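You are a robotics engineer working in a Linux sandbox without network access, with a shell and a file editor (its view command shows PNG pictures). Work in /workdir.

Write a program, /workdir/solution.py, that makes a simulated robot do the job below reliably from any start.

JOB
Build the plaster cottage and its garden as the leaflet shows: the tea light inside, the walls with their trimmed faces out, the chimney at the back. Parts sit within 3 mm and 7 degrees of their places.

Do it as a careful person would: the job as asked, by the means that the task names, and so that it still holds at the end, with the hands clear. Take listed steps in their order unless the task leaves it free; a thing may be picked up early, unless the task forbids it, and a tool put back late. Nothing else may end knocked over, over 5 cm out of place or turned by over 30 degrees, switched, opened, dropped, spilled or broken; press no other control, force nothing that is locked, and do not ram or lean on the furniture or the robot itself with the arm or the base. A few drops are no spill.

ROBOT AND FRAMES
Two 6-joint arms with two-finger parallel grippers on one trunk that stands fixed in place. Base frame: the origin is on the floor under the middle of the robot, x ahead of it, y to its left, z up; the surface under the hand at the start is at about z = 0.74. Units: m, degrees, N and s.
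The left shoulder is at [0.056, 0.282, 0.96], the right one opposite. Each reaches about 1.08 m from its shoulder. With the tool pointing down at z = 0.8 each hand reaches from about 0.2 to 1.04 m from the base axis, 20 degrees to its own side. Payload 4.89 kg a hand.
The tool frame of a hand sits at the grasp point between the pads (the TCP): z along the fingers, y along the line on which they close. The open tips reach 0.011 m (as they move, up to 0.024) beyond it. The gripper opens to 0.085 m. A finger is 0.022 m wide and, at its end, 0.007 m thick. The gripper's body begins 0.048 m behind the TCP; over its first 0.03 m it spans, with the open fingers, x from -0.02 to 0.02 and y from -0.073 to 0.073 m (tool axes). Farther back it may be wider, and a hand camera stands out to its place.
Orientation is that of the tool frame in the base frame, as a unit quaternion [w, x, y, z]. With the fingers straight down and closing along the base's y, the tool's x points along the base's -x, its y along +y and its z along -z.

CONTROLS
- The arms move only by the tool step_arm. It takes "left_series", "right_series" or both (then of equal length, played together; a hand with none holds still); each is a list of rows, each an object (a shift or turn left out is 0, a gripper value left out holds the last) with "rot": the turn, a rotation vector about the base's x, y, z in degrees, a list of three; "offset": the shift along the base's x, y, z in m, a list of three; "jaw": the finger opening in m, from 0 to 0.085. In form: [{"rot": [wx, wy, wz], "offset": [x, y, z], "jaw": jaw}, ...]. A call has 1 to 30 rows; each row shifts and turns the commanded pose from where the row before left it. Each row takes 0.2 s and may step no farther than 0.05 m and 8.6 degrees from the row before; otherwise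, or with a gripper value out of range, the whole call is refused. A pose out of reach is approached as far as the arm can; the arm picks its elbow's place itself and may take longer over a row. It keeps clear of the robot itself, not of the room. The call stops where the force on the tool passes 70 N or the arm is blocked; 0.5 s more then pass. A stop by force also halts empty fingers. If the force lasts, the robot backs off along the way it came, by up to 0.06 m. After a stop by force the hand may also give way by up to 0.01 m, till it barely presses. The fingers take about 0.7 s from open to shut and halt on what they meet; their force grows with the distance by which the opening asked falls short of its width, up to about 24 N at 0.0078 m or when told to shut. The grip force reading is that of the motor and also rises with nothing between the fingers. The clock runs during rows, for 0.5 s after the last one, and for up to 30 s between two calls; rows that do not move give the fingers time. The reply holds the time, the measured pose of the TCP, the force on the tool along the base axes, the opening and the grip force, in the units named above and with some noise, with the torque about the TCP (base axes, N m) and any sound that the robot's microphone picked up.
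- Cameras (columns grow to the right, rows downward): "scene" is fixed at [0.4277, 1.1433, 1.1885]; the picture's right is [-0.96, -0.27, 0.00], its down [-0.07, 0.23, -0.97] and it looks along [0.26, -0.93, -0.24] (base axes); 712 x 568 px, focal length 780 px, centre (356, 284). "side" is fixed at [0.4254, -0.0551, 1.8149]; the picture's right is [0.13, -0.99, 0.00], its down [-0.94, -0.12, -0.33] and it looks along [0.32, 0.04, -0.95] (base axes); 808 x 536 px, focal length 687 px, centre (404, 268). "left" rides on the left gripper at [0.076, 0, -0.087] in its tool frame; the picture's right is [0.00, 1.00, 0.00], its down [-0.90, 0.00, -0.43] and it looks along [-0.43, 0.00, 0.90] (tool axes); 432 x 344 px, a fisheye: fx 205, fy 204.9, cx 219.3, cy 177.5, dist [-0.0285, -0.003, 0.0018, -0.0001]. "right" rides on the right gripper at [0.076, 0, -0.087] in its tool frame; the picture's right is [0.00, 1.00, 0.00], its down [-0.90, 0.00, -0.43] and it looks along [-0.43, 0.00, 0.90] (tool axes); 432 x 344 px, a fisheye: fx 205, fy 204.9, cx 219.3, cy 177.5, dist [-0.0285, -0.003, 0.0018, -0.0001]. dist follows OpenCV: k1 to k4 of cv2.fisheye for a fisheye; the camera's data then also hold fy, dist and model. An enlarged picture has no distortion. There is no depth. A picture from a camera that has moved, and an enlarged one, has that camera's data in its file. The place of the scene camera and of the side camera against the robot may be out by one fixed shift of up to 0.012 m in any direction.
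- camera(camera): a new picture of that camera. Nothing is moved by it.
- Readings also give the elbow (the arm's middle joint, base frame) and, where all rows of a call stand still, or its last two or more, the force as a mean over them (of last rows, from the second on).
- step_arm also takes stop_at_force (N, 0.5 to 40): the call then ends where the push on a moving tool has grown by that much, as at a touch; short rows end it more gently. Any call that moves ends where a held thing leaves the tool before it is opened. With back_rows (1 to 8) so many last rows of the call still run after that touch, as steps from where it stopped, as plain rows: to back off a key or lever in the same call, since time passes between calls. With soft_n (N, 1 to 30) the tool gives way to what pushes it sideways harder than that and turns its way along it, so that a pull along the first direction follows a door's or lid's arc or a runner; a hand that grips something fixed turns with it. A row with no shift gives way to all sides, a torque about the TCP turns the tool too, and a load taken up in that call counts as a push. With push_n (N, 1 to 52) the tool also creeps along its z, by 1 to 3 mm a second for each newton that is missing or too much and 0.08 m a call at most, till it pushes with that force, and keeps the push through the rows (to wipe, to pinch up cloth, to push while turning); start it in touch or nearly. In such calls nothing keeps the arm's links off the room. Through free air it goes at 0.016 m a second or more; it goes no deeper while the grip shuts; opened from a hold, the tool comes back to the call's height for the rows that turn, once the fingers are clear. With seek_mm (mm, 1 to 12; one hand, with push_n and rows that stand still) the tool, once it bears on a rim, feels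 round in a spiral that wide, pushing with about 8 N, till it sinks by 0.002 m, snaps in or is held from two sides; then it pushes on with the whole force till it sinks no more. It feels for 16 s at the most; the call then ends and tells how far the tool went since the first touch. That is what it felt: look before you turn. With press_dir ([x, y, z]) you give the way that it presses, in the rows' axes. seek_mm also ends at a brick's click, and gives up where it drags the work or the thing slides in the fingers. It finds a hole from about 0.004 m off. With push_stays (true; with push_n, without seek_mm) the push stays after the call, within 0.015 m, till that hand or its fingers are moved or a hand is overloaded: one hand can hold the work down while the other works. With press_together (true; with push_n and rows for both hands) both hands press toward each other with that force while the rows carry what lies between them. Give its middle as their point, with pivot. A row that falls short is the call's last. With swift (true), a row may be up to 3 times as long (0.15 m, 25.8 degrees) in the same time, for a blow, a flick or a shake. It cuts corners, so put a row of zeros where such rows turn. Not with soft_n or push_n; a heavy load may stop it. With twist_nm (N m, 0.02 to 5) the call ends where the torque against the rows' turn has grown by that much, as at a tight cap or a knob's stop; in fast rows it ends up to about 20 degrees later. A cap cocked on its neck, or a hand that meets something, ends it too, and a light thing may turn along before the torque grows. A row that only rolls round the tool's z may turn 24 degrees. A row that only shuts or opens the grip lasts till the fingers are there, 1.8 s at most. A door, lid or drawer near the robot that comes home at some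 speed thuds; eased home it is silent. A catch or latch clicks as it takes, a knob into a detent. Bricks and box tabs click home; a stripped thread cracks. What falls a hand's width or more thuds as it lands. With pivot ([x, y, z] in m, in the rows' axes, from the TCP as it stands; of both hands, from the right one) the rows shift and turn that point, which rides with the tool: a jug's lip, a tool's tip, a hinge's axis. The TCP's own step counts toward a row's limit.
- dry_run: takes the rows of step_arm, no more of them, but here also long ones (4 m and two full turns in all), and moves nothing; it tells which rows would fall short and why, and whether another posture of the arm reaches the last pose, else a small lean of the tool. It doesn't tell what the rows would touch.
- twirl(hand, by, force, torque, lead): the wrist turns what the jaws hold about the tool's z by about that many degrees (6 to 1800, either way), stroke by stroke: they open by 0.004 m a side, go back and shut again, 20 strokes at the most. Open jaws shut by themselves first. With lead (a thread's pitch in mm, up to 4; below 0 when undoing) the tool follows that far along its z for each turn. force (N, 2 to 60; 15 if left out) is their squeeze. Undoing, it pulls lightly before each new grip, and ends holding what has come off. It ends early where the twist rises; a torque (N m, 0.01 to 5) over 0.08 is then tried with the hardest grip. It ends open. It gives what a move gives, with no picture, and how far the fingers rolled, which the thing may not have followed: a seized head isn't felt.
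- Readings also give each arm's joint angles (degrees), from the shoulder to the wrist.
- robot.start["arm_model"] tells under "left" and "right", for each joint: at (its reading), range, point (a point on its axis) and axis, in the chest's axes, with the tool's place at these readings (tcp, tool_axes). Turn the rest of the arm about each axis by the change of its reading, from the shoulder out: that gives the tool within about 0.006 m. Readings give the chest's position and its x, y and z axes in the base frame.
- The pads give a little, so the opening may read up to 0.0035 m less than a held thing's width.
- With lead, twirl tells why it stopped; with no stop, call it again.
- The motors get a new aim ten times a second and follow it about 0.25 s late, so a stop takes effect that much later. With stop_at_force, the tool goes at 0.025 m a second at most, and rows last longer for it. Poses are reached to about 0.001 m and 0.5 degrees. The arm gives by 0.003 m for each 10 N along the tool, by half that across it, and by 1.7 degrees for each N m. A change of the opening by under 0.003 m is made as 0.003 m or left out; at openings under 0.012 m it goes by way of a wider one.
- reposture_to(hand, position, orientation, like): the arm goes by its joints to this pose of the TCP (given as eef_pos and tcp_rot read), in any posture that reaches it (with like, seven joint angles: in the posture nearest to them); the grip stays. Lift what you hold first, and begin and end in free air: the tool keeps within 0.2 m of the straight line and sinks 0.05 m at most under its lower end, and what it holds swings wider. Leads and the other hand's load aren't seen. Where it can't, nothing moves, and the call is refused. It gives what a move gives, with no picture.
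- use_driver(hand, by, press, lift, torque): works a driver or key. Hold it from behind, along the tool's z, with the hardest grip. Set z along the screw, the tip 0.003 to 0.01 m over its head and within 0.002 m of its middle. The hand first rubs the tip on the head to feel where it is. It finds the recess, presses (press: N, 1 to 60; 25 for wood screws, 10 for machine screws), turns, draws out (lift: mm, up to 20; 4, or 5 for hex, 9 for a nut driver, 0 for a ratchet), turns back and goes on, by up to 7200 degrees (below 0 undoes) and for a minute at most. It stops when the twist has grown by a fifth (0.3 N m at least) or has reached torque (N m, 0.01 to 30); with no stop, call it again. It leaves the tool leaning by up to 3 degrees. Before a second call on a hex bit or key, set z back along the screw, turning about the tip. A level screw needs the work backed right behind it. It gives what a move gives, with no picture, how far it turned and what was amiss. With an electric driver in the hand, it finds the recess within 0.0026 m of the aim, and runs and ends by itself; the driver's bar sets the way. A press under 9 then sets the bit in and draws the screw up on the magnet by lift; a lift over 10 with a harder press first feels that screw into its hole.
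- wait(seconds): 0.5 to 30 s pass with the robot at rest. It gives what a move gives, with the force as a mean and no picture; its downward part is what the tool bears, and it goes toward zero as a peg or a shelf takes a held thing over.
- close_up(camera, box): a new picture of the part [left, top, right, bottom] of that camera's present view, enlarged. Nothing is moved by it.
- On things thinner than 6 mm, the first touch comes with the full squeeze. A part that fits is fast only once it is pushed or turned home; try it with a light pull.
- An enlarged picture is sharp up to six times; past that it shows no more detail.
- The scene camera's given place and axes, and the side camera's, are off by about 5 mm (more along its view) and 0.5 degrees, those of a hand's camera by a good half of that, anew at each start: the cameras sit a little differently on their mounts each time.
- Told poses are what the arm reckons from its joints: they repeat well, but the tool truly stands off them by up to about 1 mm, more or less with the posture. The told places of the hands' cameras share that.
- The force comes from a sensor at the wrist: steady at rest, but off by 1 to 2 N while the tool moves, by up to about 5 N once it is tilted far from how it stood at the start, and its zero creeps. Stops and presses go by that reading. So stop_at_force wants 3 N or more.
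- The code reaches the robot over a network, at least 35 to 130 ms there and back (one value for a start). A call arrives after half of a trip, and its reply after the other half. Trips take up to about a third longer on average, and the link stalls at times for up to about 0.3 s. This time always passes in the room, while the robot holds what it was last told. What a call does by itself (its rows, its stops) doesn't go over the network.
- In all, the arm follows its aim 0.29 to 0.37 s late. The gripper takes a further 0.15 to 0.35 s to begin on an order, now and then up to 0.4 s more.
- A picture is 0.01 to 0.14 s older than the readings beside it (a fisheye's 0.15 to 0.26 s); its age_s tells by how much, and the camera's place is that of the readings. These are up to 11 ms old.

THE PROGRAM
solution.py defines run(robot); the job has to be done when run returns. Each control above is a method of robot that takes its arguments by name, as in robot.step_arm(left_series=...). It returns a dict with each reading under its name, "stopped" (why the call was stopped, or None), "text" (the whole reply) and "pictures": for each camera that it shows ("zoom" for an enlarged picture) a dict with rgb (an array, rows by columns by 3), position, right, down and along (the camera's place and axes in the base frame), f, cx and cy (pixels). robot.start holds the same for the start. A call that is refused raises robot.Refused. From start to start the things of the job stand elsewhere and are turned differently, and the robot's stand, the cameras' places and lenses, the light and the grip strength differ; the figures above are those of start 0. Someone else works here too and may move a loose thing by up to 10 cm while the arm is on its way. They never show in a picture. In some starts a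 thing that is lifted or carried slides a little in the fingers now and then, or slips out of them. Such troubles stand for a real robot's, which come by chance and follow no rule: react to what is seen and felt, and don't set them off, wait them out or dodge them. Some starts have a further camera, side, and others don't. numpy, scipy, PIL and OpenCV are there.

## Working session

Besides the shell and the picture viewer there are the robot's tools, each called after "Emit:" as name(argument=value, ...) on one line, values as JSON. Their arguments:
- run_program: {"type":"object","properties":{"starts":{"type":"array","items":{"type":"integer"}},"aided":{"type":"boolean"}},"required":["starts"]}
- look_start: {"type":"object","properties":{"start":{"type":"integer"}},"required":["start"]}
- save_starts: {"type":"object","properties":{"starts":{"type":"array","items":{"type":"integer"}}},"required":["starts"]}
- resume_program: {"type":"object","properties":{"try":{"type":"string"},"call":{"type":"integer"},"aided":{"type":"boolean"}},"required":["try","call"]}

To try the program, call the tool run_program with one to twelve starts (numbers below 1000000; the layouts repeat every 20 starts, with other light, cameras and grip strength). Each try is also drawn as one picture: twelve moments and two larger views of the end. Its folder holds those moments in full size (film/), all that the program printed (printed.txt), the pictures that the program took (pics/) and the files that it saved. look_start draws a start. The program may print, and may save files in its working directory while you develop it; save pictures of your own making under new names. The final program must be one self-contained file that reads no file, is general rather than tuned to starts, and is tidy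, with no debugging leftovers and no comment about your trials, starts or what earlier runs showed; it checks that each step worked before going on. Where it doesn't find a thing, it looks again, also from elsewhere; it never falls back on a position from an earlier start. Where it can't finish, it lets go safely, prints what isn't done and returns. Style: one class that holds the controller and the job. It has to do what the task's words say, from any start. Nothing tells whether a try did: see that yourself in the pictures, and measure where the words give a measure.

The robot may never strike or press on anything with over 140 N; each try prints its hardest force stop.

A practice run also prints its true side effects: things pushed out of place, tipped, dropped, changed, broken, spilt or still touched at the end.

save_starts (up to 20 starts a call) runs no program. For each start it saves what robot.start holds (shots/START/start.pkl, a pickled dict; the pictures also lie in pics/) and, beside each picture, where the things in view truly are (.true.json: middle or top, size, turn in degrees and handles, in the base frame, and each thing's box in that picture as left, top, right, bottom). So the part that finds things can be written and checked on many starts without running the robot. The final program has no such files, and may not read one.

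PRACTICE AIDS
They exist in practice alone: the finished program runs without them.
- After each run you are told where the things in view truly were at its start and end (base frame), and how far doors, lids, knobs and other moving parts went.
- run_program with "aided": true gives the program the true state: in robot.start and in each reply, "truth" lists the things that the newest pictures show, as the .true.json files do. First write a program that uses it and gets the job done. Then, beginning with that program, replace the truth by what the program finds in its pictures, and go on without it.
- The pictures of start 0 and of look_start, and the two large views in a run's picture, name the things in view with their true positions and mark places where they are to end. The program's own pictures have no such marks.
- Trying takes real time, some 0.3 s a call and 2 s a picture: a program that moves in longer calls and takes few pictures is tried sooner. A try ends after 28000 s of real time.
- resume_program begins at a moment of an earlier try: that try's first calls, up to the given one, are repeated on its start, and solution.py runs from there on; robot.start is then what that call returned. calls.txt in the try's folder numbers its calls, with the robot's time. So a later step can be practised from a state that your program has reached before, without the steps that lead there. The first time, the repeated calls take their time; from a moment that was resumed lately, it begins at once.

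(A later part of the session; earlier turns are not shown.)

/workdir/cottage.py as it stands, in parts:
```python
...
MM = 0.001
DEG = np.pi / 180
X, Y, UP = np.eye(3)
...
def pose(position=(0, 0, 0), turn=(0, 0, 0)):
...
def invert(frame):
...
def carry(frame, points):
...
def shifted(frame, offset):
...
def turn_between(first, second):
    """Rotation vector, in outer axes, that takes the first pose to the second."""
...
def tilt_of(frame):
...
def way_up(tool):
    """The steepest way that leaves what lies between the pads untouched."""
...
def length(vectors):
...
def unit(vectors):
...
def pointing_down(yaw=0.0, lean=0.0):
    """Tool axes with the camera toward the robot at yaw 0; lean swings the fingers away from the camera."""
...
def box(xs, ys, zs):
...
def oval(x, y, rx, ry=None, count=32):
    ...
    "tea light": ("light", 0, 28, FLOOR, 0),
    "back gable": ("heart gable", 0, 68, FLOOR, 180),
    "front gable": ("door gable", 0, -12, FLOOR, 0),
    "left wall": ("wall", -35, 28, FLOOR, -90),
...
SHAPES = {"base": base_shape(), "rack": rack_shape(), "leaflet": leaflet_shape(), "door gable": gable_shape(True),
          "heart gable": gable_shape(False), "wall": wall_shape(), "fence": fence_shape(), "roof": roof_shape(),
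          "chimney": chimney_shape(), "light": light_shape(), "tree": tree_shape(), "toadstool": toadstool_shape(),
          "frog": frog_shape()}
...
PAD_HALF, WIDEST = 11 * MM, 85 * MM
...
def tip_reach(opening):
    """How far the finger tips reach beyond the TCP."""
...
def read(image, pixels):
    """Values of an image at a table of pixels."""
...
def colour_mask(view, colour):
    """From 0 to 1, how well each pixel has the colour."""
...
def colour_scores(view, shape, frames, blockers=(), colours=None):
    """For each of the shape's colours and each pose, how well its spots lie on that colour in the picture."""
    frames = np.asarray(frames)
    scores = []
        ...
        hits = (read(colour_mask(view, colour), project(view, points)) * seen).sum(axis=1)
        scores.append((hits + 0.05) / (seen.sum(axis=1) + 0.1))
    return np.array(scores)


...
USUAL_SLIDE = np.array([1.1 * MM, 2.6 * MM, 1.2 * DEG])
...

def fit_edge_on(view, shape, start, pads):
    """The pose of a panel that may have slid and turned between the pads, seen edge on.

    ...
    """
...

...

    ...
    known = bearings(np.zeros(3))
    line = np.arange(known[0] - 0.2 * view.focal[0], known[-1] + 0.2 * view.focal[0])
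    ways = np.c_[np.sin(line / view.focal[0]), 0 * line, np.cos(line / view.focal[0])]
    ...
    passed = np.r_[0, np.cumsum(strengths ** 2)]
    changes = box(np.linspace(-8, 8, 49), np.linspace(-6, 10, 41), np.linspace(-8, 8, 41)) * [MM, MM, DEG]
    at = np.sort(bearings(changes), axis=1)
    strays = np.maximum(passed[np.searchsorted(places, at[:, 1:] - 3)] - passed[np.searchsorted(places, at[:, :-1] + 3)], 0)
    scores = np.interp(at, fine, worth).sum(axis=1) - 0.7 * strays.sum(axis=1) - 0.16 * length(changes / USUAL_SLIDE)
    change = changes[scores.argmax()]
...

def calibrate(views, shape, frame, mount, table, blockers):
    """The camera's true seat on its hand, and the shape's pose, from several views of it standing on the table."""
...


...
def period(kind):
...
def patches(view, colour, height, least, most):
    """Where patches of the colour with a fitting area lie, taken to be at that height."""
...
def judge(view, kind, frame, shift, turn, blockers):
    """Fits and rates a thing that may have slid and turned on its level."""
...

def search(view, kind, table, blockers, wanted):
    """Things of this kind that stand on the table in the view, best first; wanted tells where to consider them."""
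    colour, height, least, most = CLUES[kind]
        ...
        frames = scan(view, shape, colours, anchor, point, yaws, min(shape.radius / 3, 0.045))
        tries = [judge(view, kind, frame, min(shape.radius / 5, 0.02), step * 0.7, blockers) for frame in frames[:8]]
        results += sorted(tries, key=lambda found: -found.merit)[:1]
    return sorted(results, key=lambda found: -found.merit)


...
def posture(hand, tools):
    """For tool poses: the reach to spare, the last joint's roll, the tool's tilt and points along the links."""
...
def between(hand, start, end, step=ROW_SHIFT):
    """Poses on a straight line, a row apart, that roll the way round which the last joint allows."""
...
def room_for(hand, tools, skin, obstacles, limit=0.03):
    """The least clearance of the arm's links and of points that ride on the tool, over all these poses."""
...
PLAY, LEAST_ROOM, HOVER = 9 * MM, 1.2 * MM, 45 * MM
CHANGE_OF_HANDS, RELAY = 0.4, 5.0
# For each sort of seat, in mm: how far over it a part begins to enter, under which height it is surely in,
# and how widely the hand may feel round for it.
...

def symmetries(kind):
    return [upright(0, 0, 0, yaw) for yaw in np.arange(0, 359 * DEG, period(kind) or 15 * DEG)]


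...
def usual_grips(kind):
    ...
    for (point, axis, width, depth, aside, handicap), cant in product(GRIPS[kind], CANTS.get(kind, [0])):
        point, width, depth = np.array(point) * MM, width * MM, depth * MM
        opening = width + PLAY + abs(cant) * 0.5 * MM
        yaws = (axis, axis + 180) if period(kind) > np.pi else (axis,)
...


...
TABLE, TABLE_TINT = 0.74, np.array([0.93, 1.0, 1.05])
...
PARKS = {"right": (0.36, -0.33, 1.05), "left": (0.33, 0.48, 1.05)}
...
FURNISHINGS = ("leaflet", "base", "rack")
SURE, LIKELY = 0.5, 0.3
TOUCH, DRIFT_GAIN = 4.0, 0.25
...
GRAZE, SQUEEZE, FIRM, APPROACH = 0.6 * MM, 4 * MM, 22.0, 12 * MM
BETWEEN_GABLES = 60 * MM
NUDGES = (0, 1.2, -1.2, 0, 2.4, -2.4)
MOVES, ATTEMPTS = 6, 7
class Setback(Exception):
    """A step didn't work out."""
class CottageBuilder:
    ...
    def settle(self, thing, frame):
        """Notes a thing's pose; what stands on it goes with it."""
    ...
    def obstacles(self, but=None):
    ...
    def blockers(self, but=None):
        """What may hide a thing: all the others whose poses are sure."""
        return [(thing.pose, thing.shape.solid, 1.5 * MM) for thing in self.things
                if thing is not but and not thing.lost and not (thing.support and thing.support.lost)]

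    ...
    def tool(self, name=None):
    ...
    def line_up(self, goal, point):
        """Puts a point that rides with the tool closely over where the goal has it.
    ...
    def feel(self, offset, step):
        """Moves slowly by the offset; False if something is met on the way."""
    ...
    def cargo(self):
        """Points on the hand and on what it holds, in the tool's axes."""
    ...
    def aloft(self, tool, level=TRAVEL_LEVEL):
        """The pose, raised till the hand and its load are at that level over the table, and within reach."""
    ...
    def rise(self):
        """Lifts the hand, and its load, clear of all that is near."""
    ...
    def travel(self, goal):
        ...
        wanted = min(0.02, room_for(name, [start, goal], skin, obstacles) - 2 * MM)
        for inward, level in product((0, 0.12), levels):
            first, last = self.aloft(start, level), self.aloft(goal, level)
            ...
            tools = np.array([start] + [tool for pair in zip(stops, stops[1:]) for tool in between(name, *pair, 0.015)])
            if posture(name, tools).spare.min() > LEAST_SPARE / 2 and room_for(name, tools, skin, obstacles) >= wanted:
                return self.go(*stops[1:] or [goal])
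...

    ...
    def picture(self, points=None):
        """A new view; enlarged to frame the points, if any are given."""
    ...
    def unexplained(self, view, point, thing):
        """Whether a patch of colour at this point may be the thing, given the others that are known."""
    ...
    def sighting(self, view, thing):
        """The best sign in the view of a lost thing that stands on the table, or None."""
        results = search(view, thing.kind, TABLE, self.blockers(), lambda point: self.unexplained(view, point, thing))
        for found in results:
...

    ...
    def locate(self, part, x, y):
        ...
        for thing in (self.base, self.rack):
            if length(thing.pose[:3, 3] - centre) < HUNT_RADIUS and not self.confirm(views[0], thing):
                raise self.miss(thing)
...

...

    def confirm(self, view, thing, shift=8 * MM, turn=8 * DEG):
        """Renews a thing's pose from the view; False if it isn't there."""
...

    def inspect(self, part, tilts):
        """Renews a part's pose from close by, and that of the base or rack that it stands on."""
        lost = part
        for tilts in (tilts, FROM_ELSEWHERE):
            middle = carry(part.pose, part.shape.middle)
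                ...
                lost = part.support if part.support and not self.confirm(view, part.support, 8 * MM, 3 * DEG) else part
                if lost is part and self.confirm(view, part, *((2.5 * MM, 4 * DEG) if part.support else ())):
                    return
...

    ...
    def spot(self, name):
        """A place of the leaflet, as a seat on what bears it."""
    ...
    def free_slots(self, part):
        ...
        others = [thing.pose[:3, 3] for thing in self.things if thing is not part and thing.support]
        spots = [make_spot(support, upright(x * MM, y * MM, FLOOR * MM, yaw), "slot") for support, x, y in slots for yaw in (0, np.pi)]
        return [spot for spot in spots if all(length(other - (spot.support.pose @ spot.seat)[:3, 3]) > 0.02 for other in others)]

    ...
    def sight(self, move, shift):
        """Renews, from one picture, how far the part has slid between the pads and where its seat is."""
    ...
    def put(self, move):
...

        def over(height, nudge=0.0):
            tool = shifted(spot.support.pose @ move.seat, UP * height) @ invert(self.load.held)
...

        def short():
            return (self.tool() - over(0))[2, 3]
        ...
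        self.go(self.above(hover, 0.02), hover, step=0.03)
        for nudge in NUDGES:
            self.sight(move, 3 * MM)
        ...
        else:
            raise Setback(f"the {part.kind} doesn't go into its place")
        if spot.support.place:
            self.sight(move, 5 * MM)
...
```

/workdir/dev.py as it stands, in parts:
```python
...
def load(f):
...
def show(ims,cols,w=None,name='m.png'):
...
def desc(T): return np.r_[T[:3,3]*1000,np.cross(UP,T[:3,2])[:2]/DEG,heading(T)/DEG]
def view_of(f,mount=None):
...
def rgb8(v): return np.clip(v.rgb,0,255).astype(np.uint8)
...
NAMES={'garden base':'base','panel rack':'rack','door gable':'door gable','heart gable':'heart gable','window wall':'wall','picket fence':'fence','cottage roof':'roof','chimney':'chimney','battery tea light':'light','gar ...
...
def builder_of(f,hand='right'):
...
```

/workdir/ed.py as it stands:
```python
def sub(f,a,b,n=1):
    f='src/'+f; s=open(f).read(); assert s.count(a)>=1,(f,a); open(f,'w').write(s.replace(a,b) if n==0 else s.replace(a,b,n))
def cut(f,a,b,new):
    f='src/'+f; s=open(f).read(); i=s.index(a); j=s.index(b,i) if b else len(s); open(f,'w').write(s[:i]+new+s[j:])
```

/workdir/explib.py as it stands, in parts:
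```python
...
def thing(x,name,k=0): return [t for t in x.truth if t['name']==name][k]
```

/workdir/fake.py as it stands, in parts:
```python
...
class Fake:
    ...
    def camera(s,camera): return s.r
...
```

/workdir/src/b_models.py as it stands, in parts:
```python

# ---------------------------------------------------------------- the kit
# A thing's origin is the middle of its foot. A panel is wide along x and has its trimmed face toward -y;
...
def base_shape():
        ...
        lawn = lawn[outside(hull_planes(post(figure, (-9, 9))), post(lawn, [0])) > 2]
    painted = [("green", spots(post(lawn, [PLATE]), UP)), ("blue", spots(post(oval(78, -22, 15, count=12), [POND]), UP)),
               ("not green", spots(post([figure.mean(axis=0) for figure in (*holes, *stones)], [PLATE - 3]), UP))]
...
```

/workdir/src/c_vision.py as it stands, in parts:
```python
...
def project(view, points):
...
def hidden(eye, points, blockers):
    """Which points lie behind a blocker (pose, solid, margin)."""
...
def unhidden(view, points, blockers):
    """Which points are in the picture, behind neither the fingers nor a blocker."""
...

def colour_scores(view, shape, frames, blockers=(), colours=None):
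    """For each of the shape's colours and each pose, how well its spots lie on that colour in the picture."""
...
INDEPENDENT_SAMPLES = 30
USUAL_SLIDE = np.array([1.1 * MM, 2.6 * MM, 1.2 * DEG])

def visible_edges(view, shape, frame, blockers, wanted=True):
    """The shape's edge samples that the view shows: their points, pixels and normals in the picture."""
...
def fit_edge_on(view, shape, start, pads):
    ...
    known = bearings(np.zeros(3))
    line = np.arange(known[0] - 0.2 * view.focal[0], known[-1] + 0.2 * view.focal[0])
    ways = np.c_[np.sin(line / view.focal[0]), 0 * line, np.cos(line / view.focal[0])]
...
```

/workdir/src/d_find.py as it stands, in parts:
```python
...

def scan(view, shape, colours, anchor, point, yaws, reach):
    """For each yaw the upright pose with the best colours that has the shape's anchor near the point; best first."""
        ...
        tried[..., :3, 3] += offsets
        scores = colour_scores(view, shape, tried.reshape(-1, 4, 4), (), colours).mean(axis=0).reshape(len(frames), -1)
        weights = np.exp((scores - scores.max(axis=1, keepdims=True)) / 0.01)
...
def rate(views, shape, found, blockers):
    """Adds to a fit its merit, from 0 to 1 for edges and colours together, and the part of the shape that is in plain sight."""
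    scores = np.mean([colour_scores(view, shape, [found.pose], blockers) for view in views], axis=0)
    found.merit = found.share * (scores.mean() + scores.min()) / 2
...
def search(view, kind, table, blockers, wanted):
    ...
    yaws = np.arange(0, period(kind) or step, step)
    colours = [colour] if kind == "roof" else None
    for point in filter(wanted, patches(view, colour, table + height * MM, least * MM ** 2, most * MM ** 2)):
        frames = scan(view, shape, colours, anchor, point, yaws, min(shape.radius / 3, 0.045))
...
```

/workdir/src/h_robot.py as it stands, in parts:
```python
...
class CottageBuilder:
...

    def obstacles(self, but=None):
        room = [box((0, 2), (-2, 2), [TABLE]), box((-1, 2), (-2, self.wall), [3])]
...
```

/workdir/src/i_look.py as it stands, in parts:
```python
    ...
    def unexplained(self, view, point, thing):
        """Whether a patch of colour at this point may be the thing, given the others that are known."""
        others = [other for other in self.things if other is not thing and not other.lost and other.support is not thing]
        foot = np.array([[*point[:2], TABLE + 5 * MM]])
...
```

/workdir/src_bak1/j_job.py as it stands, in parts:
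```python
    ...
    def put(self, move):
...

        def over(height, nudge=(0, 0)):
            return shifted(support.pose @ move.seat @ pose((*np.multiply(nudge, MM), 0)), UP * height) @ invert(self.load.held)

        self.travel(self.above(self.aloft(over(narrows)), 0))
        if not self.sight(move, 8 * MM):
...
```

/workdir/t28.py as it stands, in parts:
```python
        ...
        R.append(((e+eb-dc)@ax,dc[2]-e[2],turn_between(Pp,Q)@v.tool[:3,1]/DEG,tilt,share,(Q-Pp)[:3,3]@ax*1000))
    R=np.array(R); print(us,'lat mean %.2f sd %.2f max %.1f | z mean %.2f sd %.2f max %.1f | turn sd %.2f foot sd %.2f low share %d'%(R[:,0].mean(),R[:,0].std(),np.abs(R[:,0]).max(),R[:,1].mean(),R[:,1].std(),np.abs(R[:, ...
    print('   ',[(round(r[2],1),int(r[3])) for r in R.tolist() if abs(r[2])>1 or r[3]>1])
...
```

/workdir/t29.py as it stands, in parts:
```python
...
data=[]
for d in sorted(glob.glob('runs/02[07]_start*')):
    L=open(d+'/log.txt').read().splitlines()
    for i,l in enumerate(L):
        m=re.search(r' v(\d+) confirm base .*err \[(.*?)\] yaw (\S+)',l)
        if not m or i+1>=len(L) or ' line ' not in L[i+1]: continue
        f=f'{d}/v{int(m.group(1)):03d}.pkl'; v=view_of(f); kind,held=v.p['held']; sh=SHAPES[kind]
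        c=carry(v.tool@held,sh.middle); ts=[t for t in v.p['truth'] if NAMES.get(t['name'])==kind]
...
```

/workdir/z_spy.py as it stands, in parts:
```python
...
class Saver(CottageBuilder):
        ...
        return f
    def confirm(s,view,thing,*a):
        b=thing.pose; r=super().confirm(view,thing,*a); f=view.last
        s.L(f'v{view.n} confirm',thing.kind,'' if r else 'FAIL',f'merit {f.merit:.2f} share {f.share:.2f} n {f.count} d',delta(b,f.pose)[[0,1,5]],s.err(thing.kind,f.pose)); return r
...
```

```bash
cd /workdir && cp -r src src_bak3 && cat > t31.py <<'E'
import sys,re
from dev import *
import cottage
data=[]
for d in sorted(glob.glob('runs/02[07]_start*')):
    L=open(d+'/log.txt').read().splitlines()
    for i,l in enumerate(L):
        m=re.search(r' v(\d+) confirm base .*err \[(.*?)\] yaw (\S+)',l)
        if not m or i+1>=len(L) or ' line ' not in L[i+1]: continue
        f=f'{d}/v{int(m.group(1)):03d}.pkl'; p=load(f); kind,held=p['held']
        if kind not in ('wall','fence','door gable','heart gable'): continue
        v=view_of(f); sh=SHAPES[kind]
        c=carry(v.tool@held,sh.middle); ts=[t for t in v.p['truth'] if NAMES.get(t['name'])==kind]
        if not ts: continue
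        t=min(ts,key=lambda t:length(c-t['centre'])); e=(np.array(t['centre'])-c)*1000
        data.append((f,v,kind,held,e,np.array(m.group(2).split(),float),t['tilt']))
src=open('src/c_vision.py').read(); src=src[src.index('def fit_edge_on'):src.index('def calibrate')]
def est(v,kind,shown):
    w={'fence':.008}.get(kind,.010)
    pads=v.tool@pose((0,0,tip_reach(w)-8*MM)); pads[:3,0],pads[:3,2]=np.cross(way_up(pads),pads[:3,1]),-way_up(pads)
    f=cottage.fit_edge_on(v,SHAPES[kind],v.tool@shown,pads)
    return (invert(v.tool)@f.pose if f.share>.5 else shown),f.share
W='box(np.linspace(-6, 6, 31), np.linspace(-4, 20, 61), np.linspace(-12, 12, 61))'
for us,pr in (((.4,2.6,1.0),'0.16 * length(changes / USUAL_SLIDE)'),((.4,2.6,1.0),'0.35 * length(changes / USUAL_SLIDE) ** 0.5'),((.6,4,1.4),'0.2 * length(changes / USUAL_SLIDE)')):
    exec(src.replace('box(np.linspace(-8, 8, 49), np.linspace(-6, 10, 41), np.linspace(-8, 8, 41))',W).replace('0.16 * length(changes / USUAL_SLIDE)',pr).replace('known[0] - 0.2','known[0] - 0.25'),cottage.__dict__)
    cottage.USUAL_SLIDE=np.array(us)*[MM,MM,DEG]; R=[]
    for f,v,kind,held,e,eb,tilt in data:
        sh=SHAPES[kind]; ax=unit(np.cross(v.tool[:3,1],UP)); now,share=est(v,kind,held); Pp=v.tool@held; Q=v.tool@now; dc=(carry(Q,sh.middle)-carry(Pp,sh.middle))*1000
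        R.append(((e+eb-dc)@ax,dc[2]-e[2],turn_between(Pp,Q)@v.tool[:3,1]/DEG,tilt,share,(Q-Pp)[:3,3]@ax*1000,dc[2],e[2]))
    R=np.array(R); print(us,pr,len(R),'lat mean %.2f sd %.2f max %.1f | z mean %.2f sd %.2f max %.1f | turn sd %.2f foot sd %.2f low share %d'%(R[:,0].mean(),R[:,0].std(),np.abs(R[:,0]).max(),R[:,1].mean(),R[:,1].std(),np.abs(R[:,1]).max(),R[:,2].std(),R[:,5].std(),(R[:,4]<=.5).sum()))
    for r,d in zip(R,data):
        if abs(r[2])>1.2 or r[3]>1 or abs(r[1])>3.5 or abs(r[5])>1.2: print('    ',d[0][5:-4],d[2],'turn %.1f/%d foot %.1f laterr %.1f z %.1f/%.1f share %.2f'%(r[2],r[3],r[5],r[0],r[6],r[7],r[4]))
E
time python3 t31.py
```

```text
(0.4, 2.6, 1.0) 0.16 * length(changes / USUAL_SLIDE) 80 lat mean 0.40 sd 0.80 max 2.1 | z mean 1.42 sd 1.29 max 5.4 | turn sd 1.11 foot sd 1.17 low share 0
     020_start13/v040 door gable turn 0.2/0 foot -0.0 laterr -0.9 z -3.5/0.5 share 1.00
     020_start13/v045 wall turn 1.8/1 foot -1.3 laterr 1.0 z -1.4/-3.2 share 1.00
     020_start13/v050 wall turn 1.5/0 foot -1.1 laterr 1.2 z -2.0/-4.3 share 1.00
     020_start9/v028 heart gable turn -0.5/0 foot 1.3 laterr 1.6 z 1.0/-2.5 share 0.78
     020_start9/v043 wall turn 4.0/0 foot -1.5 laterr 1.5 z -0.8/-3.1 share 1.00
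     027_start100/v056 wall turn -0.5/2 foot -0.4 laterr -0.6 z 0.8/-0.2 share 0.96
     027_start101/v081 fence turn 1.9/0 foot -0.9 laterr 1.2 z 2.1/0.5 share 0.93
     027_start102/v031 door gable turn -7.0/8 foot 8.5 laterr -1.2 z -4.4/1.0 share 0.99
     027_start102/v036 wall turn -0.1/0 foot -0.2 laterr 0.6 z 3.2/-0.3 share 0.81
     027_start104/v029 heart gable turn -2.7/4 foot 2.7 laterr -0.8 z -0.5/-1.3 share 1.00
     027_start104/v053 wall turn -0.4/2 foot -0.2 laterr 0.1 z 2.4/0.1 share 1.00
     027_start12/v047 wall turn -1.6/0 foot 1.4 laterr 0.8 z -0.0/-2.4 share 1.00
     027_start13/v050 wall turn 2.7/1 foot -1.8 laterr 1.7 z -0.6/-2.8 share 1.00
     027_start4/v040 wall turn 0.8/4 foot -1.0 laterr 0.8 z 3.0/0.5 share 1.00
(0.4, 2.6, 1.0) 0.35 * length(changes / USUAL_SLIDE) ** 0.5 80 lat mean 0.36 sd 0.78 max 2.0 | z mean 0.13 sd 5.02 max 20.8 | turn sd 1.38 foot sd 1.40 low share 0
     020_start13/v045 wall turn 1.8/1 foot -1.3 laterr 1.0 z -1.4/-3.2 share 1.00
     020_start13/v050 wall turn 1.5/0 foot -1.1 laterr 1.2 z -2.0/-4.3 share 1.00
     020_start9/v028 heart gable turn -5.8/0 foot 5.9 laterr 1.6 z -14.7/-2.5 share 0.70
     020_start9/v043 wall turn 4.0/0 foot -1.5 laterr 1.5 z -0.8/-3.1 share 1.00
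     027_start100/v056 wall turn -0.5/2 foot -0.5 laterr -0.6 z 0.8/-0.2 share 0.96
     027_start101/v081 fence turn 1.9/0 foot -0.9 laterr 1.2 z 2.1/0.5 share 0.95
     027_start102/v031 door gable turn -7.0/8 foot 8.5 laterr -1.2 z -4.4/1.0 share 0.99
     027_start102/v036 wall turn -2.9/0 foot 2.2 laterr -0.5 z -19.8/-0.3 share 0.67
     027_start104/v029 heart gable turn -2.7/4 foot 2.7 laterr -0.8 z -0.5/-1.3 share 1.00
     027_start104/v053 wall turn -0.4/2 foot -0.2 laterr 0.1 z 2.4/0.1 share 1.00
     027_start12/v047 wall turn -1.6/0 foot 1.4 laterr 0.8 z -0.0/-2.4 share 1.00
     027_start13/v045 wall turn -2.8/1 foot 1.1 laterr 2.0 z -20.9/-0.1 share 0.71
     027_start13/v050 wall turn 2.7/1 foot -1.8 laterr 1.7 z -0.6/-2.8 share 1.00
     027_start4/v040 wall turn -1.8/4 foot 1.6 laterr -0.5 z -19.8/0.5 share 0.67
     027_start4/v041 wall turn -1.0/1 foot 0.8 laterr 0.7 z -19.6/0.6 share 0.67
(0.6, 4, 1.4) 0.2 * length(changes / USUAL_SLIDE) 80 lat mean 0.50 sd 0.80 max 2.3 | z mean 1.47 sd 1.42 max 5.9 | turn sd 1.19 foot sd 1.32 low share 0
     020_start0/v055 wall turn 0.0/1 foot -1.6 laterr -0.2 z 1.4/-0.2 share 1.00
     020_start11/v081 fence turn 0.5/0 foot -1.3 laterr 2.3 z 1.6/0.2 share 0.98
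     020_start13/v040 door gable turn 0.3/0 foot -0.0 laterr -1.0 z -3.7/0.5 share 1.00
     020_start13/v045 wall turn 1.9/1 foot -1.4 laterr 1.0 z -1.3/-3.2 share 1.00
     020_start13/v050 wall turn 1.6/0 foot -1.2 laterr 1.3 z -2.0/-4.3 share 1.00
     020_start13/v091 fence turn 0.3/0 foot -1.3 laterr -0.0 z 1.9/0.1 share 1.00
     020_start9/v028 heart gable turn 0.5/0 foot 1.4 laterr 0.6 z -0.6/-2.5 share 1.00
     020_start9/v043 wall turn 4.1/0 foot -1.1 laterr 1.1 z -1.5/-3.1 share 1.00
     027_start100/v056 wall turn -0.3/2 foot -1.4 laterr 0.2 z 1.4/-0.2 share 1.00
     027_start100/v092 fence turn 0.5/0 foot -1.3 laterr 1.9 z 2.5/-0.4 share 0.96
     027_start101/v081 fence turn 3.2/0 foot -1.7 laterr 1.5 z 2.1/0.5 share 0.95
     027_start102/v031 door gable turn -7.3/8 foot 9.3 laterr -1.7 z -4.9/1.0 share 1.00
     027_start102/v036 wall turn -0.2/0 foot -0.3 laterr 0.7 z 3.4/-0.3 share 0.81
     027_start102/v041 wall turn 0.2/0 foot -0.5 laterr 0.9 z 3.6/0.1 share 1.00
     027_start102/v082 fence turn 0.4/1 foot -1.4 laterr 1.1 z 2.5/-0.1 share 0.93
     027_start104/v029 heart gable turn -3.1/4 foot 3.0 laterr -0.8 z -0.4/-1.3 share 1.00
     027_start104/v044 wall turn -0.0/0 foot -1.4 laterr -0.3 z 2.5/-0.1 share 1.00
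     027_start104/v053 wall turn -0.3/2 foot -0.4 laterr 0.3 z 2.7/0.1 share 1.00
     027_start12/v047 wall turn -1.7/0 foot 1.6 laterr 0.7 z -0.1/-2.4 share 1.00
     027_start13/v050 wall turn 2.8/1 foot -1.8 laterr 1.7 z -0.6/-2.8 share 1.00
     027_start4/v040 wall turn 0.9/4 foot -1.2 laterr 1.0 z 3.2/0.5 share 1.00
real	0m26.532s
user	0m25.129s
sys	0m1.252s
```

```bash
cd /workdir && python3 - <<'E'
from ed import *
sub('c_vision.py','USUAL_SLIDE = np.array([1.1 * MM, 2.6 * MM, 1.2 * DEG])','USUAL_SLIDE = np.array([0.4 * MM, 2.6 * MM, 1.0 * DEG])')
sub('c_vision.py','box(np.linspace(-8, 8, 49), np.linspace(-6, 10, 41), np.linspace(-8, 8, 41))','box(np.linspace(-6, 6, 31), np.linspace(-4, 20, 61), np.linspace(-12, 12, 61))')
sub('c_vision.py','known[0] - 0.2 * view.focal[0], known[-1] + 0.2 * view.focal[0]','known[0] - 0.25 * view.focal[0], known[-1] + 0.25 * view.focal[0]')
E
grep -n "in hand heart" runs/027_start4/log.txt | cut -c1-140
cat > t32.py <<'E'
from dev import *
ims=[]
for f in sys.argv[1:]:
    v=view_of(f'runs/{f}.pkl'); kind,held=v.p['held']; sh=SHAPES[kind]
    pads=v.tool@pose((0,0,tip_reach(.01)-8*MM)); pads[:3,0],pads[:3,2]=np.cross(way_up(pads),pads[:3,1]),-way_up(pads)
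    r=fit_edge_on(v,sh,v.tool@held,pads); P=v.tool@held; Q=r.pose
    t=min([t for t in v.p['truth'] if NAMES.get(t['name'])==kind],key=lambda t:length(carry(Q,sh.middle)-t['centre']))
    print(f,r.change/[MM,MM,DEG],r.share,'err',(carry(Q,sh.middle)-t['centre'])*1000,'tilt',tilt_of(Q)/DEG,t['tilt'])
    mid=(np.abs(sh.directions[:,1])>.9)&(np.abs(sh.points[:,1])<.1*MM); im=rgb8(v).copy()
    for T,col,s in ((P,(0,255,255),-1),(Q,(255,0,255),1)):
        for u,w in visible_edges(v,sh,T,(),mid)[1]: cv2.line(im,(int(u+s*10),int(w)),(int(u+s*40),int(w)),col,1)
    ims.append(im)
show(ims,len(ims))
E
python3 t32.py 027_start4/v028 027_start4/v029 027_start4/v033 027_start4/v034
```

```text
41:111s c75 r v28   in hand heart gable centre [ -1.  -11.3] foot -0.6 turn -0.5 true [  0.4   0.1 -13.9] tilt 0
43:113s c77 r v29   in hand heart gable centre [ -0.8 -11.5] foot -0.3 turn -0.6 true [  0.1  -0.3 -14.2] tilt 0
027_start4/v028 [ 0.48 11.79 -0.23] 1.0 err [0.53 0.34 2.25] tilt 0.1336987173144494 0
027_start4/v029 [ 0.45 11.85 -0.41] 1.0 err [ 0.74 -0.22  2.56] tilt 0.1394369385983491 0
027_start4/v033 [ 0.24 10.15  0.66] 0.6666669888121216 err [-0.43  3.62  5.19] tilt 0.6487808212445899 7
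027_start4/v034 [ 0.77 11.93  2.95] 0.6666666666666821 err [-0.24  3.35  4.99] tilt 2.9743261461445565 12
```

View /workdir/m.png

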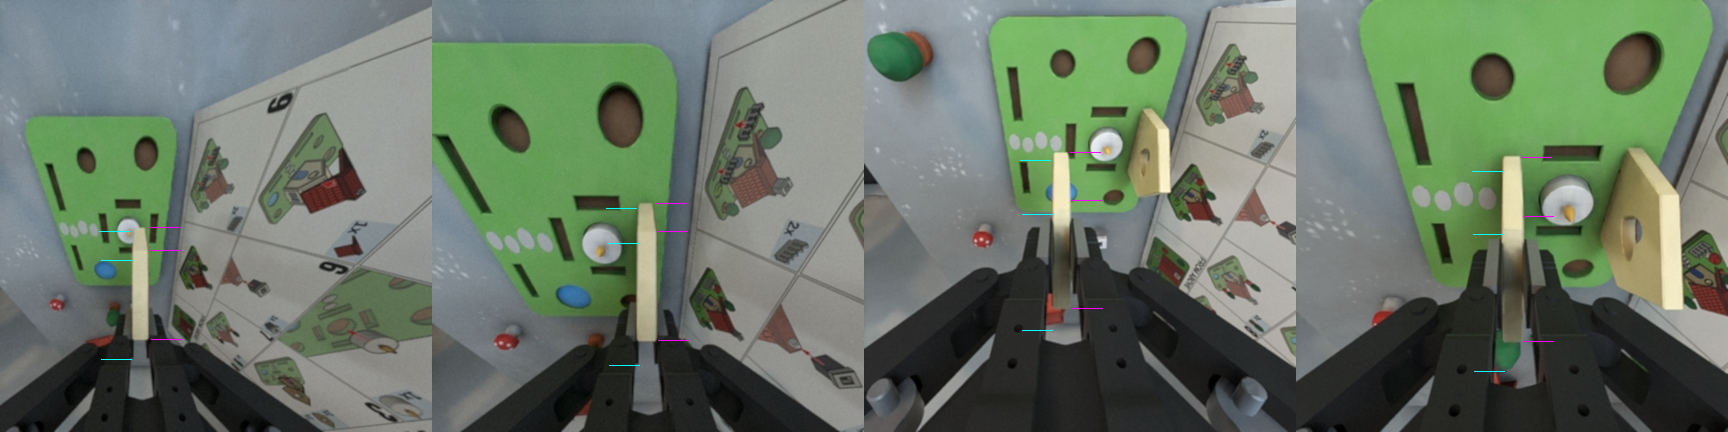

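```bash
cd /workdir && grep -n -B12 -A6 "RECOVER" runs/027_start100/log.txt | cut -c1-170 | head -40; cat runs/027_start100/printed.txt; sed -n 1,3p runs/027_start100/calls.txt | cut -c1-300
```

```text
84-247s c160 l v48 confirm rack  merit 0.93 share 0.97 n 330 d [ 0.3 -0.3 -0.5] err [-0.7  0.8  0. ] yaw -0.4 tilt 0
85-247s c160 l v48 confirm wall  merit 0.89 share 0.90 n 197 d [-0.1 -1.4 -0. ] err [ 0.8 -0.8  0.1] yaw -0.5 tilt 0
86-252s c162 l v49 hover wall share 0.87 merit 0.43 n 166 [-2.1  0.9 -0.3] err [ 0.8 -0.8  0.1] yaw -0.5 tilt 0
87-254s c163 l   feel True  [-0.7 -0.4  0.2 -0.1  0.   0.1] [-0.3  0.1  0. ]
88-258s c166 l   squeeze 9.4>10.0/5 6.0>10.0/20
89-258s c166 l   gripped wall [ 0.3 -0.   0.8] gap 10.0 20.2
90-264s c169 l v50   in hand wall centre [-0.4  3.2] foot -0.3 turn -0.2 true [ 0.7 -0.1  0.4] tilt 1
91-264s c169 l v50 confirm base  merit 0.98 share 0.99 n 397 d [-0.2  0.2  0.1] err [-0.2  0.3  0. ] yaw 0.7 tilt 0
92-266s c171 l v51   in hand wall centre [-0.3  2.9] foot -0.3 turn -0.0 true [ 1.3 -0.5  0.3] tilt 1
93-266s c171 l v51 confirm base  merit 0.92 share 0.92 n 358 d [0.  0.2 0.1] err [-0.1  0.5  0. ] yaw 0.7 tilt 0
94-269s c174 l   line 3 [0.1 0.  0.6] [ 0.3 -0.1 -0.1] spare 10
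95-281s c176 l   feel False load [-0.1 -0.3  8.8  0.2  0.  -0.1] [-0.4  0.1  0.4]
96:284s c178 l RECOVER NoneType: None
97-291s c182 l v52 confirm base  merit 0.88 share 0.89 n 619 d [ 0.  -1.4 -0.2] err [-0.1 -0.9  0. ] yaw 0.6 tilt 0
98-291s c182 l v52 confirm wall  merit 0.94 share 0.94 n 244 d [1.3 1.1 0.3] err [0.6 0.4 0.1] yaw -0.2 tilt 0
99-291s c182 l misfit 0.56 left wall [-1.3 -1.   0.   0.   0.   0.3]
100-291s c182 l == PLAN right wall left  cost 3.5 [ -3.7   0.   56.9  -0.   15.8 180. ] w 10 at [820.  157.4 748.    0.    0.  -61.5] cpu 0
101-293s c184 l v53 confirm rack  merit 0.94 share 1.00 n 232 d [ 0.1 -0.2 -0. ] err [-0.6  0.6  0. ] yaw -0.4 tilt 0
102-293s c184 l v53 confirm wall  merit 0.85 share 0.85 n 197 d [-0.9 -0.4  0.1] err [ 1.2 -0.3  0.1] yaw -0.4 tilt 0
left wall: no clear way for the hand
The cottage and its garden are built.
1 2.3 s step_arm
2 5.0 s step_arm
3 5.0 s camera
```

```bash
cd /workdir && cat > t33.py <<'E'
from dev import *
for run,a,c in (('027_start100',51,52),):
    p=load(f'runs/{run}/v{a:03d}.pkl'); b=builder_of(f'runs/{run}/v{c:03d}.pkl','left')
    wall=min([t for t in b.things if t.kind=='wall'],key=lambda t:length(t.pose[:2,3]-b.base.pose[:2,3]))
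    b.hand.aim=wall.pose@invert(p['held'][1]); b.hand.opening=.019
    def go(*stops,step=0): b.hand.aim=stops[-1]; print('go',[desc(s)[:3] for s in stops])
    b.go=go; b.rise(); b.hand.opening=WIDEST
    goal=shifted(pointing_down(),PARKS['left']); name='left'; start=b.hand.aim; skin,obs=b.cargo(),b.obstacles()
    print('start room',room_for(name,[start],skin,obs),posture(name,start).spare)
    for level in (.125,.18,.24):
        first=b.aloft(start,level); tools=np.array([start]+between(name,start,first,.015)); print(level,desc(first)[:3],[round(room_for(name,t,skin,obs)*1000,1) for t in tools],posture(name,tools).spare.min())
E
python3 t33.py
```

```text
go [array([848.17, -54.24, 818.1 ]), array([848.17, -54.24, 846.1 ])]
start room 0.021112795815244945 0.015375195851005441
0.125 [843.03 -51.15 876.88] [np.float64(21.1), np.float64(20.2), np.float64(19.6), np.float64(18.6)] 0.015375195851005441
0.18 [832.74 -44.96 931.88] [np.float64(21.1), np.float64(19.7), np.float64(18.6), 30.0, 30.0, 30.0, 30.0] 0.015375195851005441
0.24 [817.32 -35.68 991.88] [np.float64(21.1), np.float64(19.5), np.float64(18.1), np.float64(20.5), 30.0, 30.0, 30.0, 30.0, 30.0, 30.0, 30.0, 30.0] 0.015375195851005441
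```

```bash
cd /workdir && python3 - <<'E'
from ed import *
# travel
sub('h_robot.py','''        for inward, level in product((0, 0.12), levels):''','''        for share, inward, level in product((1, 0.4), (0, 0.12), levels):''')
sub('h_robot.py','''room_for(name, tools, skin, obstacles) >= wanted:''','''room_for(name, tools, skin, obstacles) >= wanted * share:''')
# blockers
sub('h_robot.py','''        return [(thing.pose, thing.shape.solid, 1.5 * MM) for thing in self.things''','''        return [(thing.pose, thing.shape.solid, (12 if thing is self.leaflet else 1.5) * MM) for thing in self.things''')
sub('c_vision.py','(hits + 0.05) / (seen.sum(axis=1) + 0.1)','(hits + 0.25) / (seen.sum(axis=1) + 0.5)')
# riders
sub('d_find.py','''def search(view, kind, table, blockers, wanted):
    """Things of this kind that stand on the table in the view, best first; wanted tells where to consider them."""''','''def search(view, kind, table, blockers, riders, wanted):
    """Things of this kind that stand on the table in the view, best first.

    riders are blockers that stand on the thing, in its axes; wanted tells where to consider it.
    """''')
sub('d_find.py','''        tries = [judge(view, kind, frame, min(shape.radius / 5, 0.02), step * 0.7, blockers) for frame in frames[:8]]''','''        tries = [judge(view, kind, frame, min(shape.radius / 5, 0.02), step * 0.7,
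                       blockers + [(frame @ seat, *rest) for seat, *rest in riders]) for frame in frames[:8]]''')
sub('i_look.py','''        results = search(view, thing.kind, TABLE, self.blockers(), lambda point: self.unexplained(view, point, thing))''','''        riders = [(invert(thing.pose) @ other.pose, other.shape.solid, 4 * MM) for other in self.things if other.support is thing]
        results = search(view, thing.kind, TABLE, self.blockers(), riders, lambda point: self.unexplained(view, point, thing))''')
# confirm
cut('i_look.py','    def confirm(','    def inspect(','''    def confirm(self, view, thing, shift, turn, closely=False):
        """Renews a thing's pose from the view; False if it isn't there, or doesn't match closely where that is asked."""
        found = judge(view, thing.kind, thing.pose, shift, turn, self.blockers(thing))
        matches = found.share > SURE and found.merit > LIKELY if closely else found.share > 0.4
        there = matches and length(found.change[:2]) < 1.6 * shift
        if there:
            self.settle(thing, found.pose)
        return there

''')
sub('i_look.py','''self.confirm(view, part, *((2.5 * MM, 4 * DEG) if part.support else ())):''','''self.confirm(view, part, *play, closely=True):''')
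sub('i_look.py','''        lost = part
        for tilts''','''        lost, play = part, (2.5 * MM, 4 * DEG) if part.support else (8 * MM, 8 * DEG)
        for tilts''')
sub('i_look.py','not self.confirm(views[0], thing):','not self.confirm(views[0], thing, 8 * MM, 8 * DEG):')
sub('h_robot.py','SURE, LIKELY = 0.5, 0.3','SURE, LIKELY = 0.52, 0.3')
# canted width
sub('f_plan.py','''        point, width, depth = np.array(point) * MM, width * MM, depth * MM
        opening = width + PLAY + abs(cant) * 0.5 * MM''','''        point, width, depth = np.array(point) * MM, (width + abs(cant) * 0.15) * MM, depth * MM
        opening = width + PLAY + abs(cant) * 0.35 * MM''')
# fits
cut('f_plan.py','# For each sort of seat','def symmetries','''# For each sort of seat: how far over it a part begins to enter, under which height it is surely in and how widely
# the hand may feel round for it (mm), and how many plain touches come first, since a spiral can twist a panel in the grip.
FITS = {"round": (8, 5.5, 4, 0), "panel": (8, 6, 3, 9), "chimney": (9, 6.5, 4, 0), "roof": (14, 6, 0, 0), "frog": (4, 10, 0, 0),
        "table": (8, 20, 0, 0)}


def make_spot(support, seat, sort, place=None):
    entry, home, seek, touches = FITS.get(sort, FITS["panel" if period(sort) else "round"])
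    return Record(support=support, seat=seat, place=place, entry=entry * MM, home=home * MM, seek=seek, touches=touches)


''')
sub('j_job.py','yaw), "slot")','yaw), "panel")')
sub('h_robot.py','NUDGES = (0, 1.2, -1.2, 0, 2.4, -2.4)','NUDGES = MM * np.array([(0, 0), (2, 0), (-2, 0), (0, 2), (0, -2), (2, 2), (-2, -2), (2, -2), (-2, 2), (0, 0), (4, 0), (-4, 0)])')
cut('j_job.py','        def over(height','        def short()','''        def over(height, nudge=(0, 0)):
            return shifted(spot.support.pose @ move.seat @ pose((*nudge, 0)), UP * height) @ invert(self.load.held)

''')
cut('j_job.py','        for nudge in NUDGES:','        else:\n            raise Setback(f"the {part.kind} doesn','''        rim = 0.0
        for touches, nudge in enumerate(NUDGES):
            self.sight(move, 3 * MM)
            before = spot.support.pose
            self.line_up(over(narrows + APPROACH, nudge), self.load.held[:3, 3])
            self.feel(-UP * (narrows + APPROACH + 6 * MM), 1.4 * MM)
            if short() < spot.entry + APPROACH:
                narrows, rim = spot.entry, max(rim, self.tool()[2, 3])
                if spot.seek and touches >= spot.touches and short() > 3.5 * MM:
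                    self.seek(spot.seek)
            if short() < spot.home or rim - self.tool()[2, 3] > spot.entry - 2.5 * MM:
                break
            self.go(shifted(self.hand.aim, UP * (narrows + APPROACH - short())), step=0.006)
''')
E
sed -i 's/def confirm(s,view,thing,\*a):/def confirm(s,view,thing,*a,**k):/; s/r=super().confirm(view,thing,\*a)/r=super().confirm(view,thing,*a,**k)/' z_spy.py
./mk.sh z_spy.py; cat > t34.py <<'E'
from dev import *
import cottage
b0=builder_of('runs/027_start13/v093.pkl')
for t in b0.things:
    if t.place: t.support=b0.base
b0.base.lost=True; b0.base.obstacles=[]
for i in list(range(95,106))+[155]:
    v=view_of(f'runs/027_start13/v{i:03d}.pkl'); c=time.time(); f=b0.sighting(v,b0.base)
    print(i,v.size,f and (round(f.merit,2),round(f.share,2),round(f.whole,2),desc(invert(b0.base.pose)@f.pose)),round(time.time()-c,1))
E
python3 t34.py
```

```text
1890 solution.py
95 [432 344] None 0.0
96 [432 344] None 0.0
97 [432 344] None 0.0
98 [432 344] None 0.0
99 [432 344] None 0.2
100 [432 344] (np.float64(0.03), 0.42, np.float64(0.18), array([   1.2 ,  -15.41,    0.  ,    0.  ,    0.  , -179.2 ])) 0.6
101 [432 344] None 0.0
102 [432 344] None 0.0
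103 [432 344] None 0.0
104 [432 344] None 0.0
105 [432 344] None 0.0
155 [432 344] (np.float64(0.03), 0.4, np.float64(0.18), array([   1.22,  -17.42,    0.  ,    0.  ,    0.  , -179.21])) 0.6
```

```bash
cd /workdir && cat >> t34.py <<'E'
ims=[]
for i in (95,100,155):
    v=view_of(f'runs/027_start13/v{i:03d}.pkl'); ims+= [rgb8(v),(np.dstack([colour_mask(v,'green')]*3)*255).astype(np.uint8)]
    P=patches(v,'green',TABLE+.016,2000e-6,60000e-6); print(P,[b0.unexplained(v,p,b0.base) for p in P],desc(b0.base.pose),len(patches(v,'green',TABLE+.016,9000e-6,60000e-6)))
show(ims,2)
E
python3 t34.py | tail -8
```

```text
104 [432 344] None 0.0
105 [432 344] None 0.0
155 [432 344] (np.float64(0.03), 0.4, np.float64(0.18), array([   1.22,  -17.42,    0.  ,    0.  ,    0.  , -179.21])) 0.7
[[ 0.78 -0.07  0.76]
 [ 0.99 -0.12  0.76]
 [ 1.33  0.36  0.76]] [np.False_, np.False_, np.False_] [791.03 -65.93 740.     0.     0.   114.19] 1
[[0.76 0.   0.76]] [np.True_] [791.03 -65.93 740.     0.     0.   114.19] 1
[[0.75 0.   0.76]] [np.True_] [791.03 -65.93 740.     0.     0.   114.19] 1
```

View /workdir/m.png

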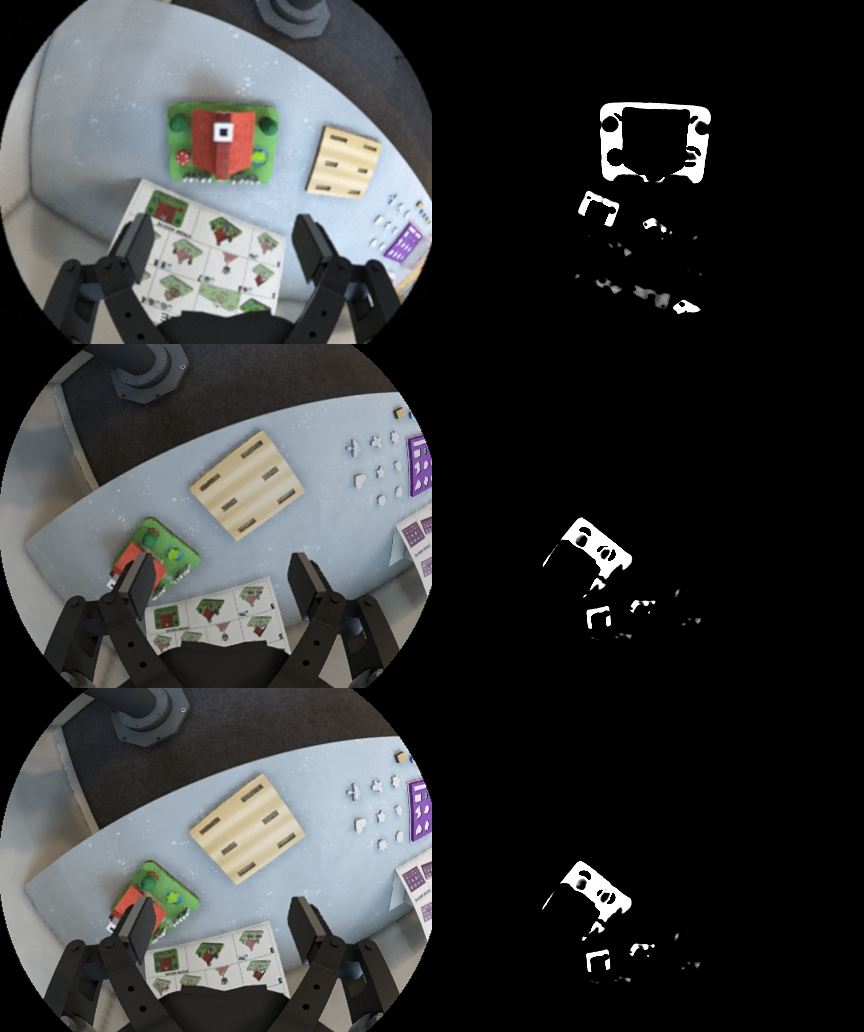

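```bash
cd /workdir && python3 - <<'E'
from ed import *
sub('h_robot.py','''    def obstacles(self, but=None):''','''    def known(self, thing):
        """Whether the poses of a thing and of all that bears it are sure."""
        return not thing.lost and (thing.support is None or self.known(thing.support))

    def riders(self, thing):
        """All that stands on a thing, directly or not."""
        return [rider for other in self.things if other.support is thing for rider in (other, *self.riders(other))]

    def obstacles(self, but=None):''')
sub('h_robot.py','''for thing in self.things
                if thing is not but and not thing.lost and not (thing.support and thing.support.lost)]''','''for thing in self.things
                if thing is not but and self.known(thing)]''')
sub('i_look.py','if other is not thing and not other.lost and other.support is not thing]','if other is not thing and self.known(other)]')
sub('i_look.py','for other in self.things if other.support is thing]','for other in self.riders(thing)]')
E
sed -i 's/    if t.place: t.support=b0.base/    if t.place or t.kind=="roof": t.support=b0.base/' t34.py; python3 t34.py | head -12
```

```text
95 [432 344] None 0.3
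96 [432 344] None 0.2
97 [432 344] None 0.0
98 [432 344] (np.float64(0.19), 0.75, np.float64(0.42), array([-0.21,  2.5 ,  0.  ,  0.  ,  0.  , -0.03])) 0.6
99 [432 344] None 0.2
100 [432 344] (np.float64(0.14), 0.61, np.float64(0.38), array([   4.46,   -4.81,    0.  ,    0.  ,    0.  , -174.91])) 0.7
101 [432 344] (np.float64(0.18), 0.41, np.float64(0.45), array([  0.36, -22.05,   0.  ,   0.  ,   0.  ,   0.27])) 0.3
102 [432 344] None 0.0
103 [432 344] None 0.0
104 [432 344] None 0.2
105 [432 344] None 0.0
155 [432 344] (np.float64(0.13), 0.66, np.float64(0.29), array([   5.98,   -5.45,    0.  ,    0.  ,    0.  , -175.46])) 0.8
```

```bash
cd /workdir && python3 - <<'E'
from ed import *
sub('b_models.py','oval(78, -22, 15, count=12)','oval(78, -22, 15, 9, 12)')
sub('d_find.py','''    colours = [colour] if kind == "roof" else None
''','''    marks = {name: rows[~hidden(UP / 2, rows[:, :3], riders)] for name, rows in shape.marks.items() if kind != "roof" or name == colour}
''')
sub('d_find.py','scan(view, shape, colours, anchor,','scan(view, marks, anchor,')
sub('d_find.py','def scan(view, shape, colours, anchor,','def scan(view, marks, anchor,')
sub('d_find.py','colour_scores(view, shape, tried.reshape(-1, 4, 4), (), colours)','colour_scores(view, marks, tried.reshape(-1, 4, 4))')
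sub('d_find.py','colour_scores(view, shape, [found.pose], blockers)','colour_scores(view, shape.marks, [found.pose], blockers)')
cut('c_vision.py','def colour_scores','# ------','''def colour_scores(view, marks, frames, blockers=()):
    """For each colour of a shape's marks and each pose, how well its spots lie on that colour in the picture."""
    frames = np.asarray(frames)
    scores = []
    for colour, rows in marks.items():
        if len(rows):
            points = rows[:, :3] @ frames[:, :3, :3].transpose(0, 2, 1) + frames[:, None, :3, 3]
            normals = rows[:, 3:] @ frames[:, :3, :3].transpose(0, 2, 1)
            seen = (unit(view.camera[:3, 3] - points) * normals).sum(axis=-1) > 0.15
            seen[seen] = unhidden(view, points[seen], blockers)
            hits = (read(colour_mask(view, colour), project(view, points)) * seen).sum(axis=1)
            scores.append((hits + 0.25) / (seen.sum(axis=1) + 0.5))
    return np.array(scores)


''')
E
python3 t34.py | head -12
```

```text
Traceback (most recent call last):
  File "<stdin>", line 7, in <module>
  File "/workdir/ed.py", line 2, in sub
    f='src/'+f; s=open(f).read(); assert s.count(a)>=1,(f,a); open(f,'w').write(s.replace(a,b) if n==0 else s.replace(a,b,n))
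                                         ^^^^^^^^^^^^^
AssertionError: ('src/d_find.py', 'def scan(view, shape, colours, anchor,')
Traceback (most recent call last):
  File "/workdir/t34.py", line 8, in <module>
    v=view_of(f'runs/027_start13/v{i:03d}.pkl'); c=time.time(); f=b0.sighting(v,b0.base)
                                                                  ~~~~~~~~~~~^^^^^^^^^^^
  File "/workdir/cottage.py", line 1418, in sighting
    results = search(view, thing.kind, TABLE, self.blockers(), riders, lambda point: self.unexplained(view, point, thing))
  File "/workdir/cottage.py", line 763, in search
    frames = scan(view, shape, colours, anchor, point, yaws, min(shape.radius / 3, 0.045))
                               ^^^^^^^
NameError: name 'colours' is not defined. Did you mean: 'colour'?
```

```bash
cd /workdir && python3 - <<'E'
from ed import *
sub('d_find.py','scan(view, shape, colours, anchor,','scan(view, marks, anchor,')
sub('d_find.py','colour_scores(view, shape, tried.reshape(-1, 4, 4), (), colours)','colour_scores(view, marks, tried.reshape(-1, 4, 4))')
sub('d_find.py','colour_scores(view, shape, [found.pose], blockers)','colour_scores(view, shape.marks, [found.pose], blockers)')
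cut('c_vision.py','def colour_scores','# ------','''def colour_scores(view, marks, frames, blockers=()):
    """For each colour of a shape's marks and each pose, how well its spots lie on that colour in the picture."""
    frames = np.asarray(frames)
    scores = []
    for colour, rows in marks.items():
        if len(rows):
            points = rows[:, :3] @ frames[:, :3, :3].transpose(0, 2, 1) + frames[:, None, :3, 3]
            normals = rows[:, 3:] @ frames[:, :3, :3].transpose(0, 2, 1)
            seen = (unit(view.camera[:3, 3] - points) * normals).sum(axis=-1) > 0.15
            seen[seen] = unhidden(view, points[seen], blockers)
            hits = (read(colour_mask(view, colour), project(view, points)) * seen).sum(axis=1)
            scores.append((hits + 0.25) / (seen.sum(axis=1) + 0.5))
    return np.array(scores)


''')
E
python3 t34.py | head -12
```

```text
95 [432 344] (np.float64(0.47), 0.95, np.float64(0.47), array([-0.82,  1.19,  0.  ,  0.  ,  0.  ,  0.48])) 0.4
96 [432 344] (np.float64(0.44), 0.88, np.float64(0.47), array([-0.06,  0.56,  0.  ,  0.  ,  0.  ,  0.36])) 0.5
97 [432 344] None 0.0
98 [432 344] (np.float64(0.27), 0.8, np.float64(0.38), array([0.08, 2.73, 0.  , 0.  , 0.  , 0.08])) 0.6
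99 [432 344] (np.float64(0.15), 0.48, np.float64(0.37), array([-9.29, 16.97,  0.  ,  0.  ,  0.  , 11.29])) 0.6
100 [432 344] (np.float64(0.04), 0.47, np.float64(0.28), array([   3.39,  -13.39,    0.  ,    0.  ,    0.  , -169.55])) 0.5
101 [432 344] (np.float64(0.54), 0.92, np.float64(0.48), array([ 0.32,  1.66,  0.  ,  0.  ,  0.  , -0.36])) 0.6
102 [432 344] None 0.0
103 [432 344] None 0.0
104 [432 344] (np.float64(0.12), 0.88, np.float64(0.31), array([3.65, 4.42, 0.  , 0.  , 0.  , 0.52])) 0.5
105 [432 344] None 0.0
155 [432 344] (np.float64(0.12), 0.36, np.float64(0.39), array([ 15.29,  21.8 ,   0.  ,   0.  ,   0.  , -18.99])) 0.3
```

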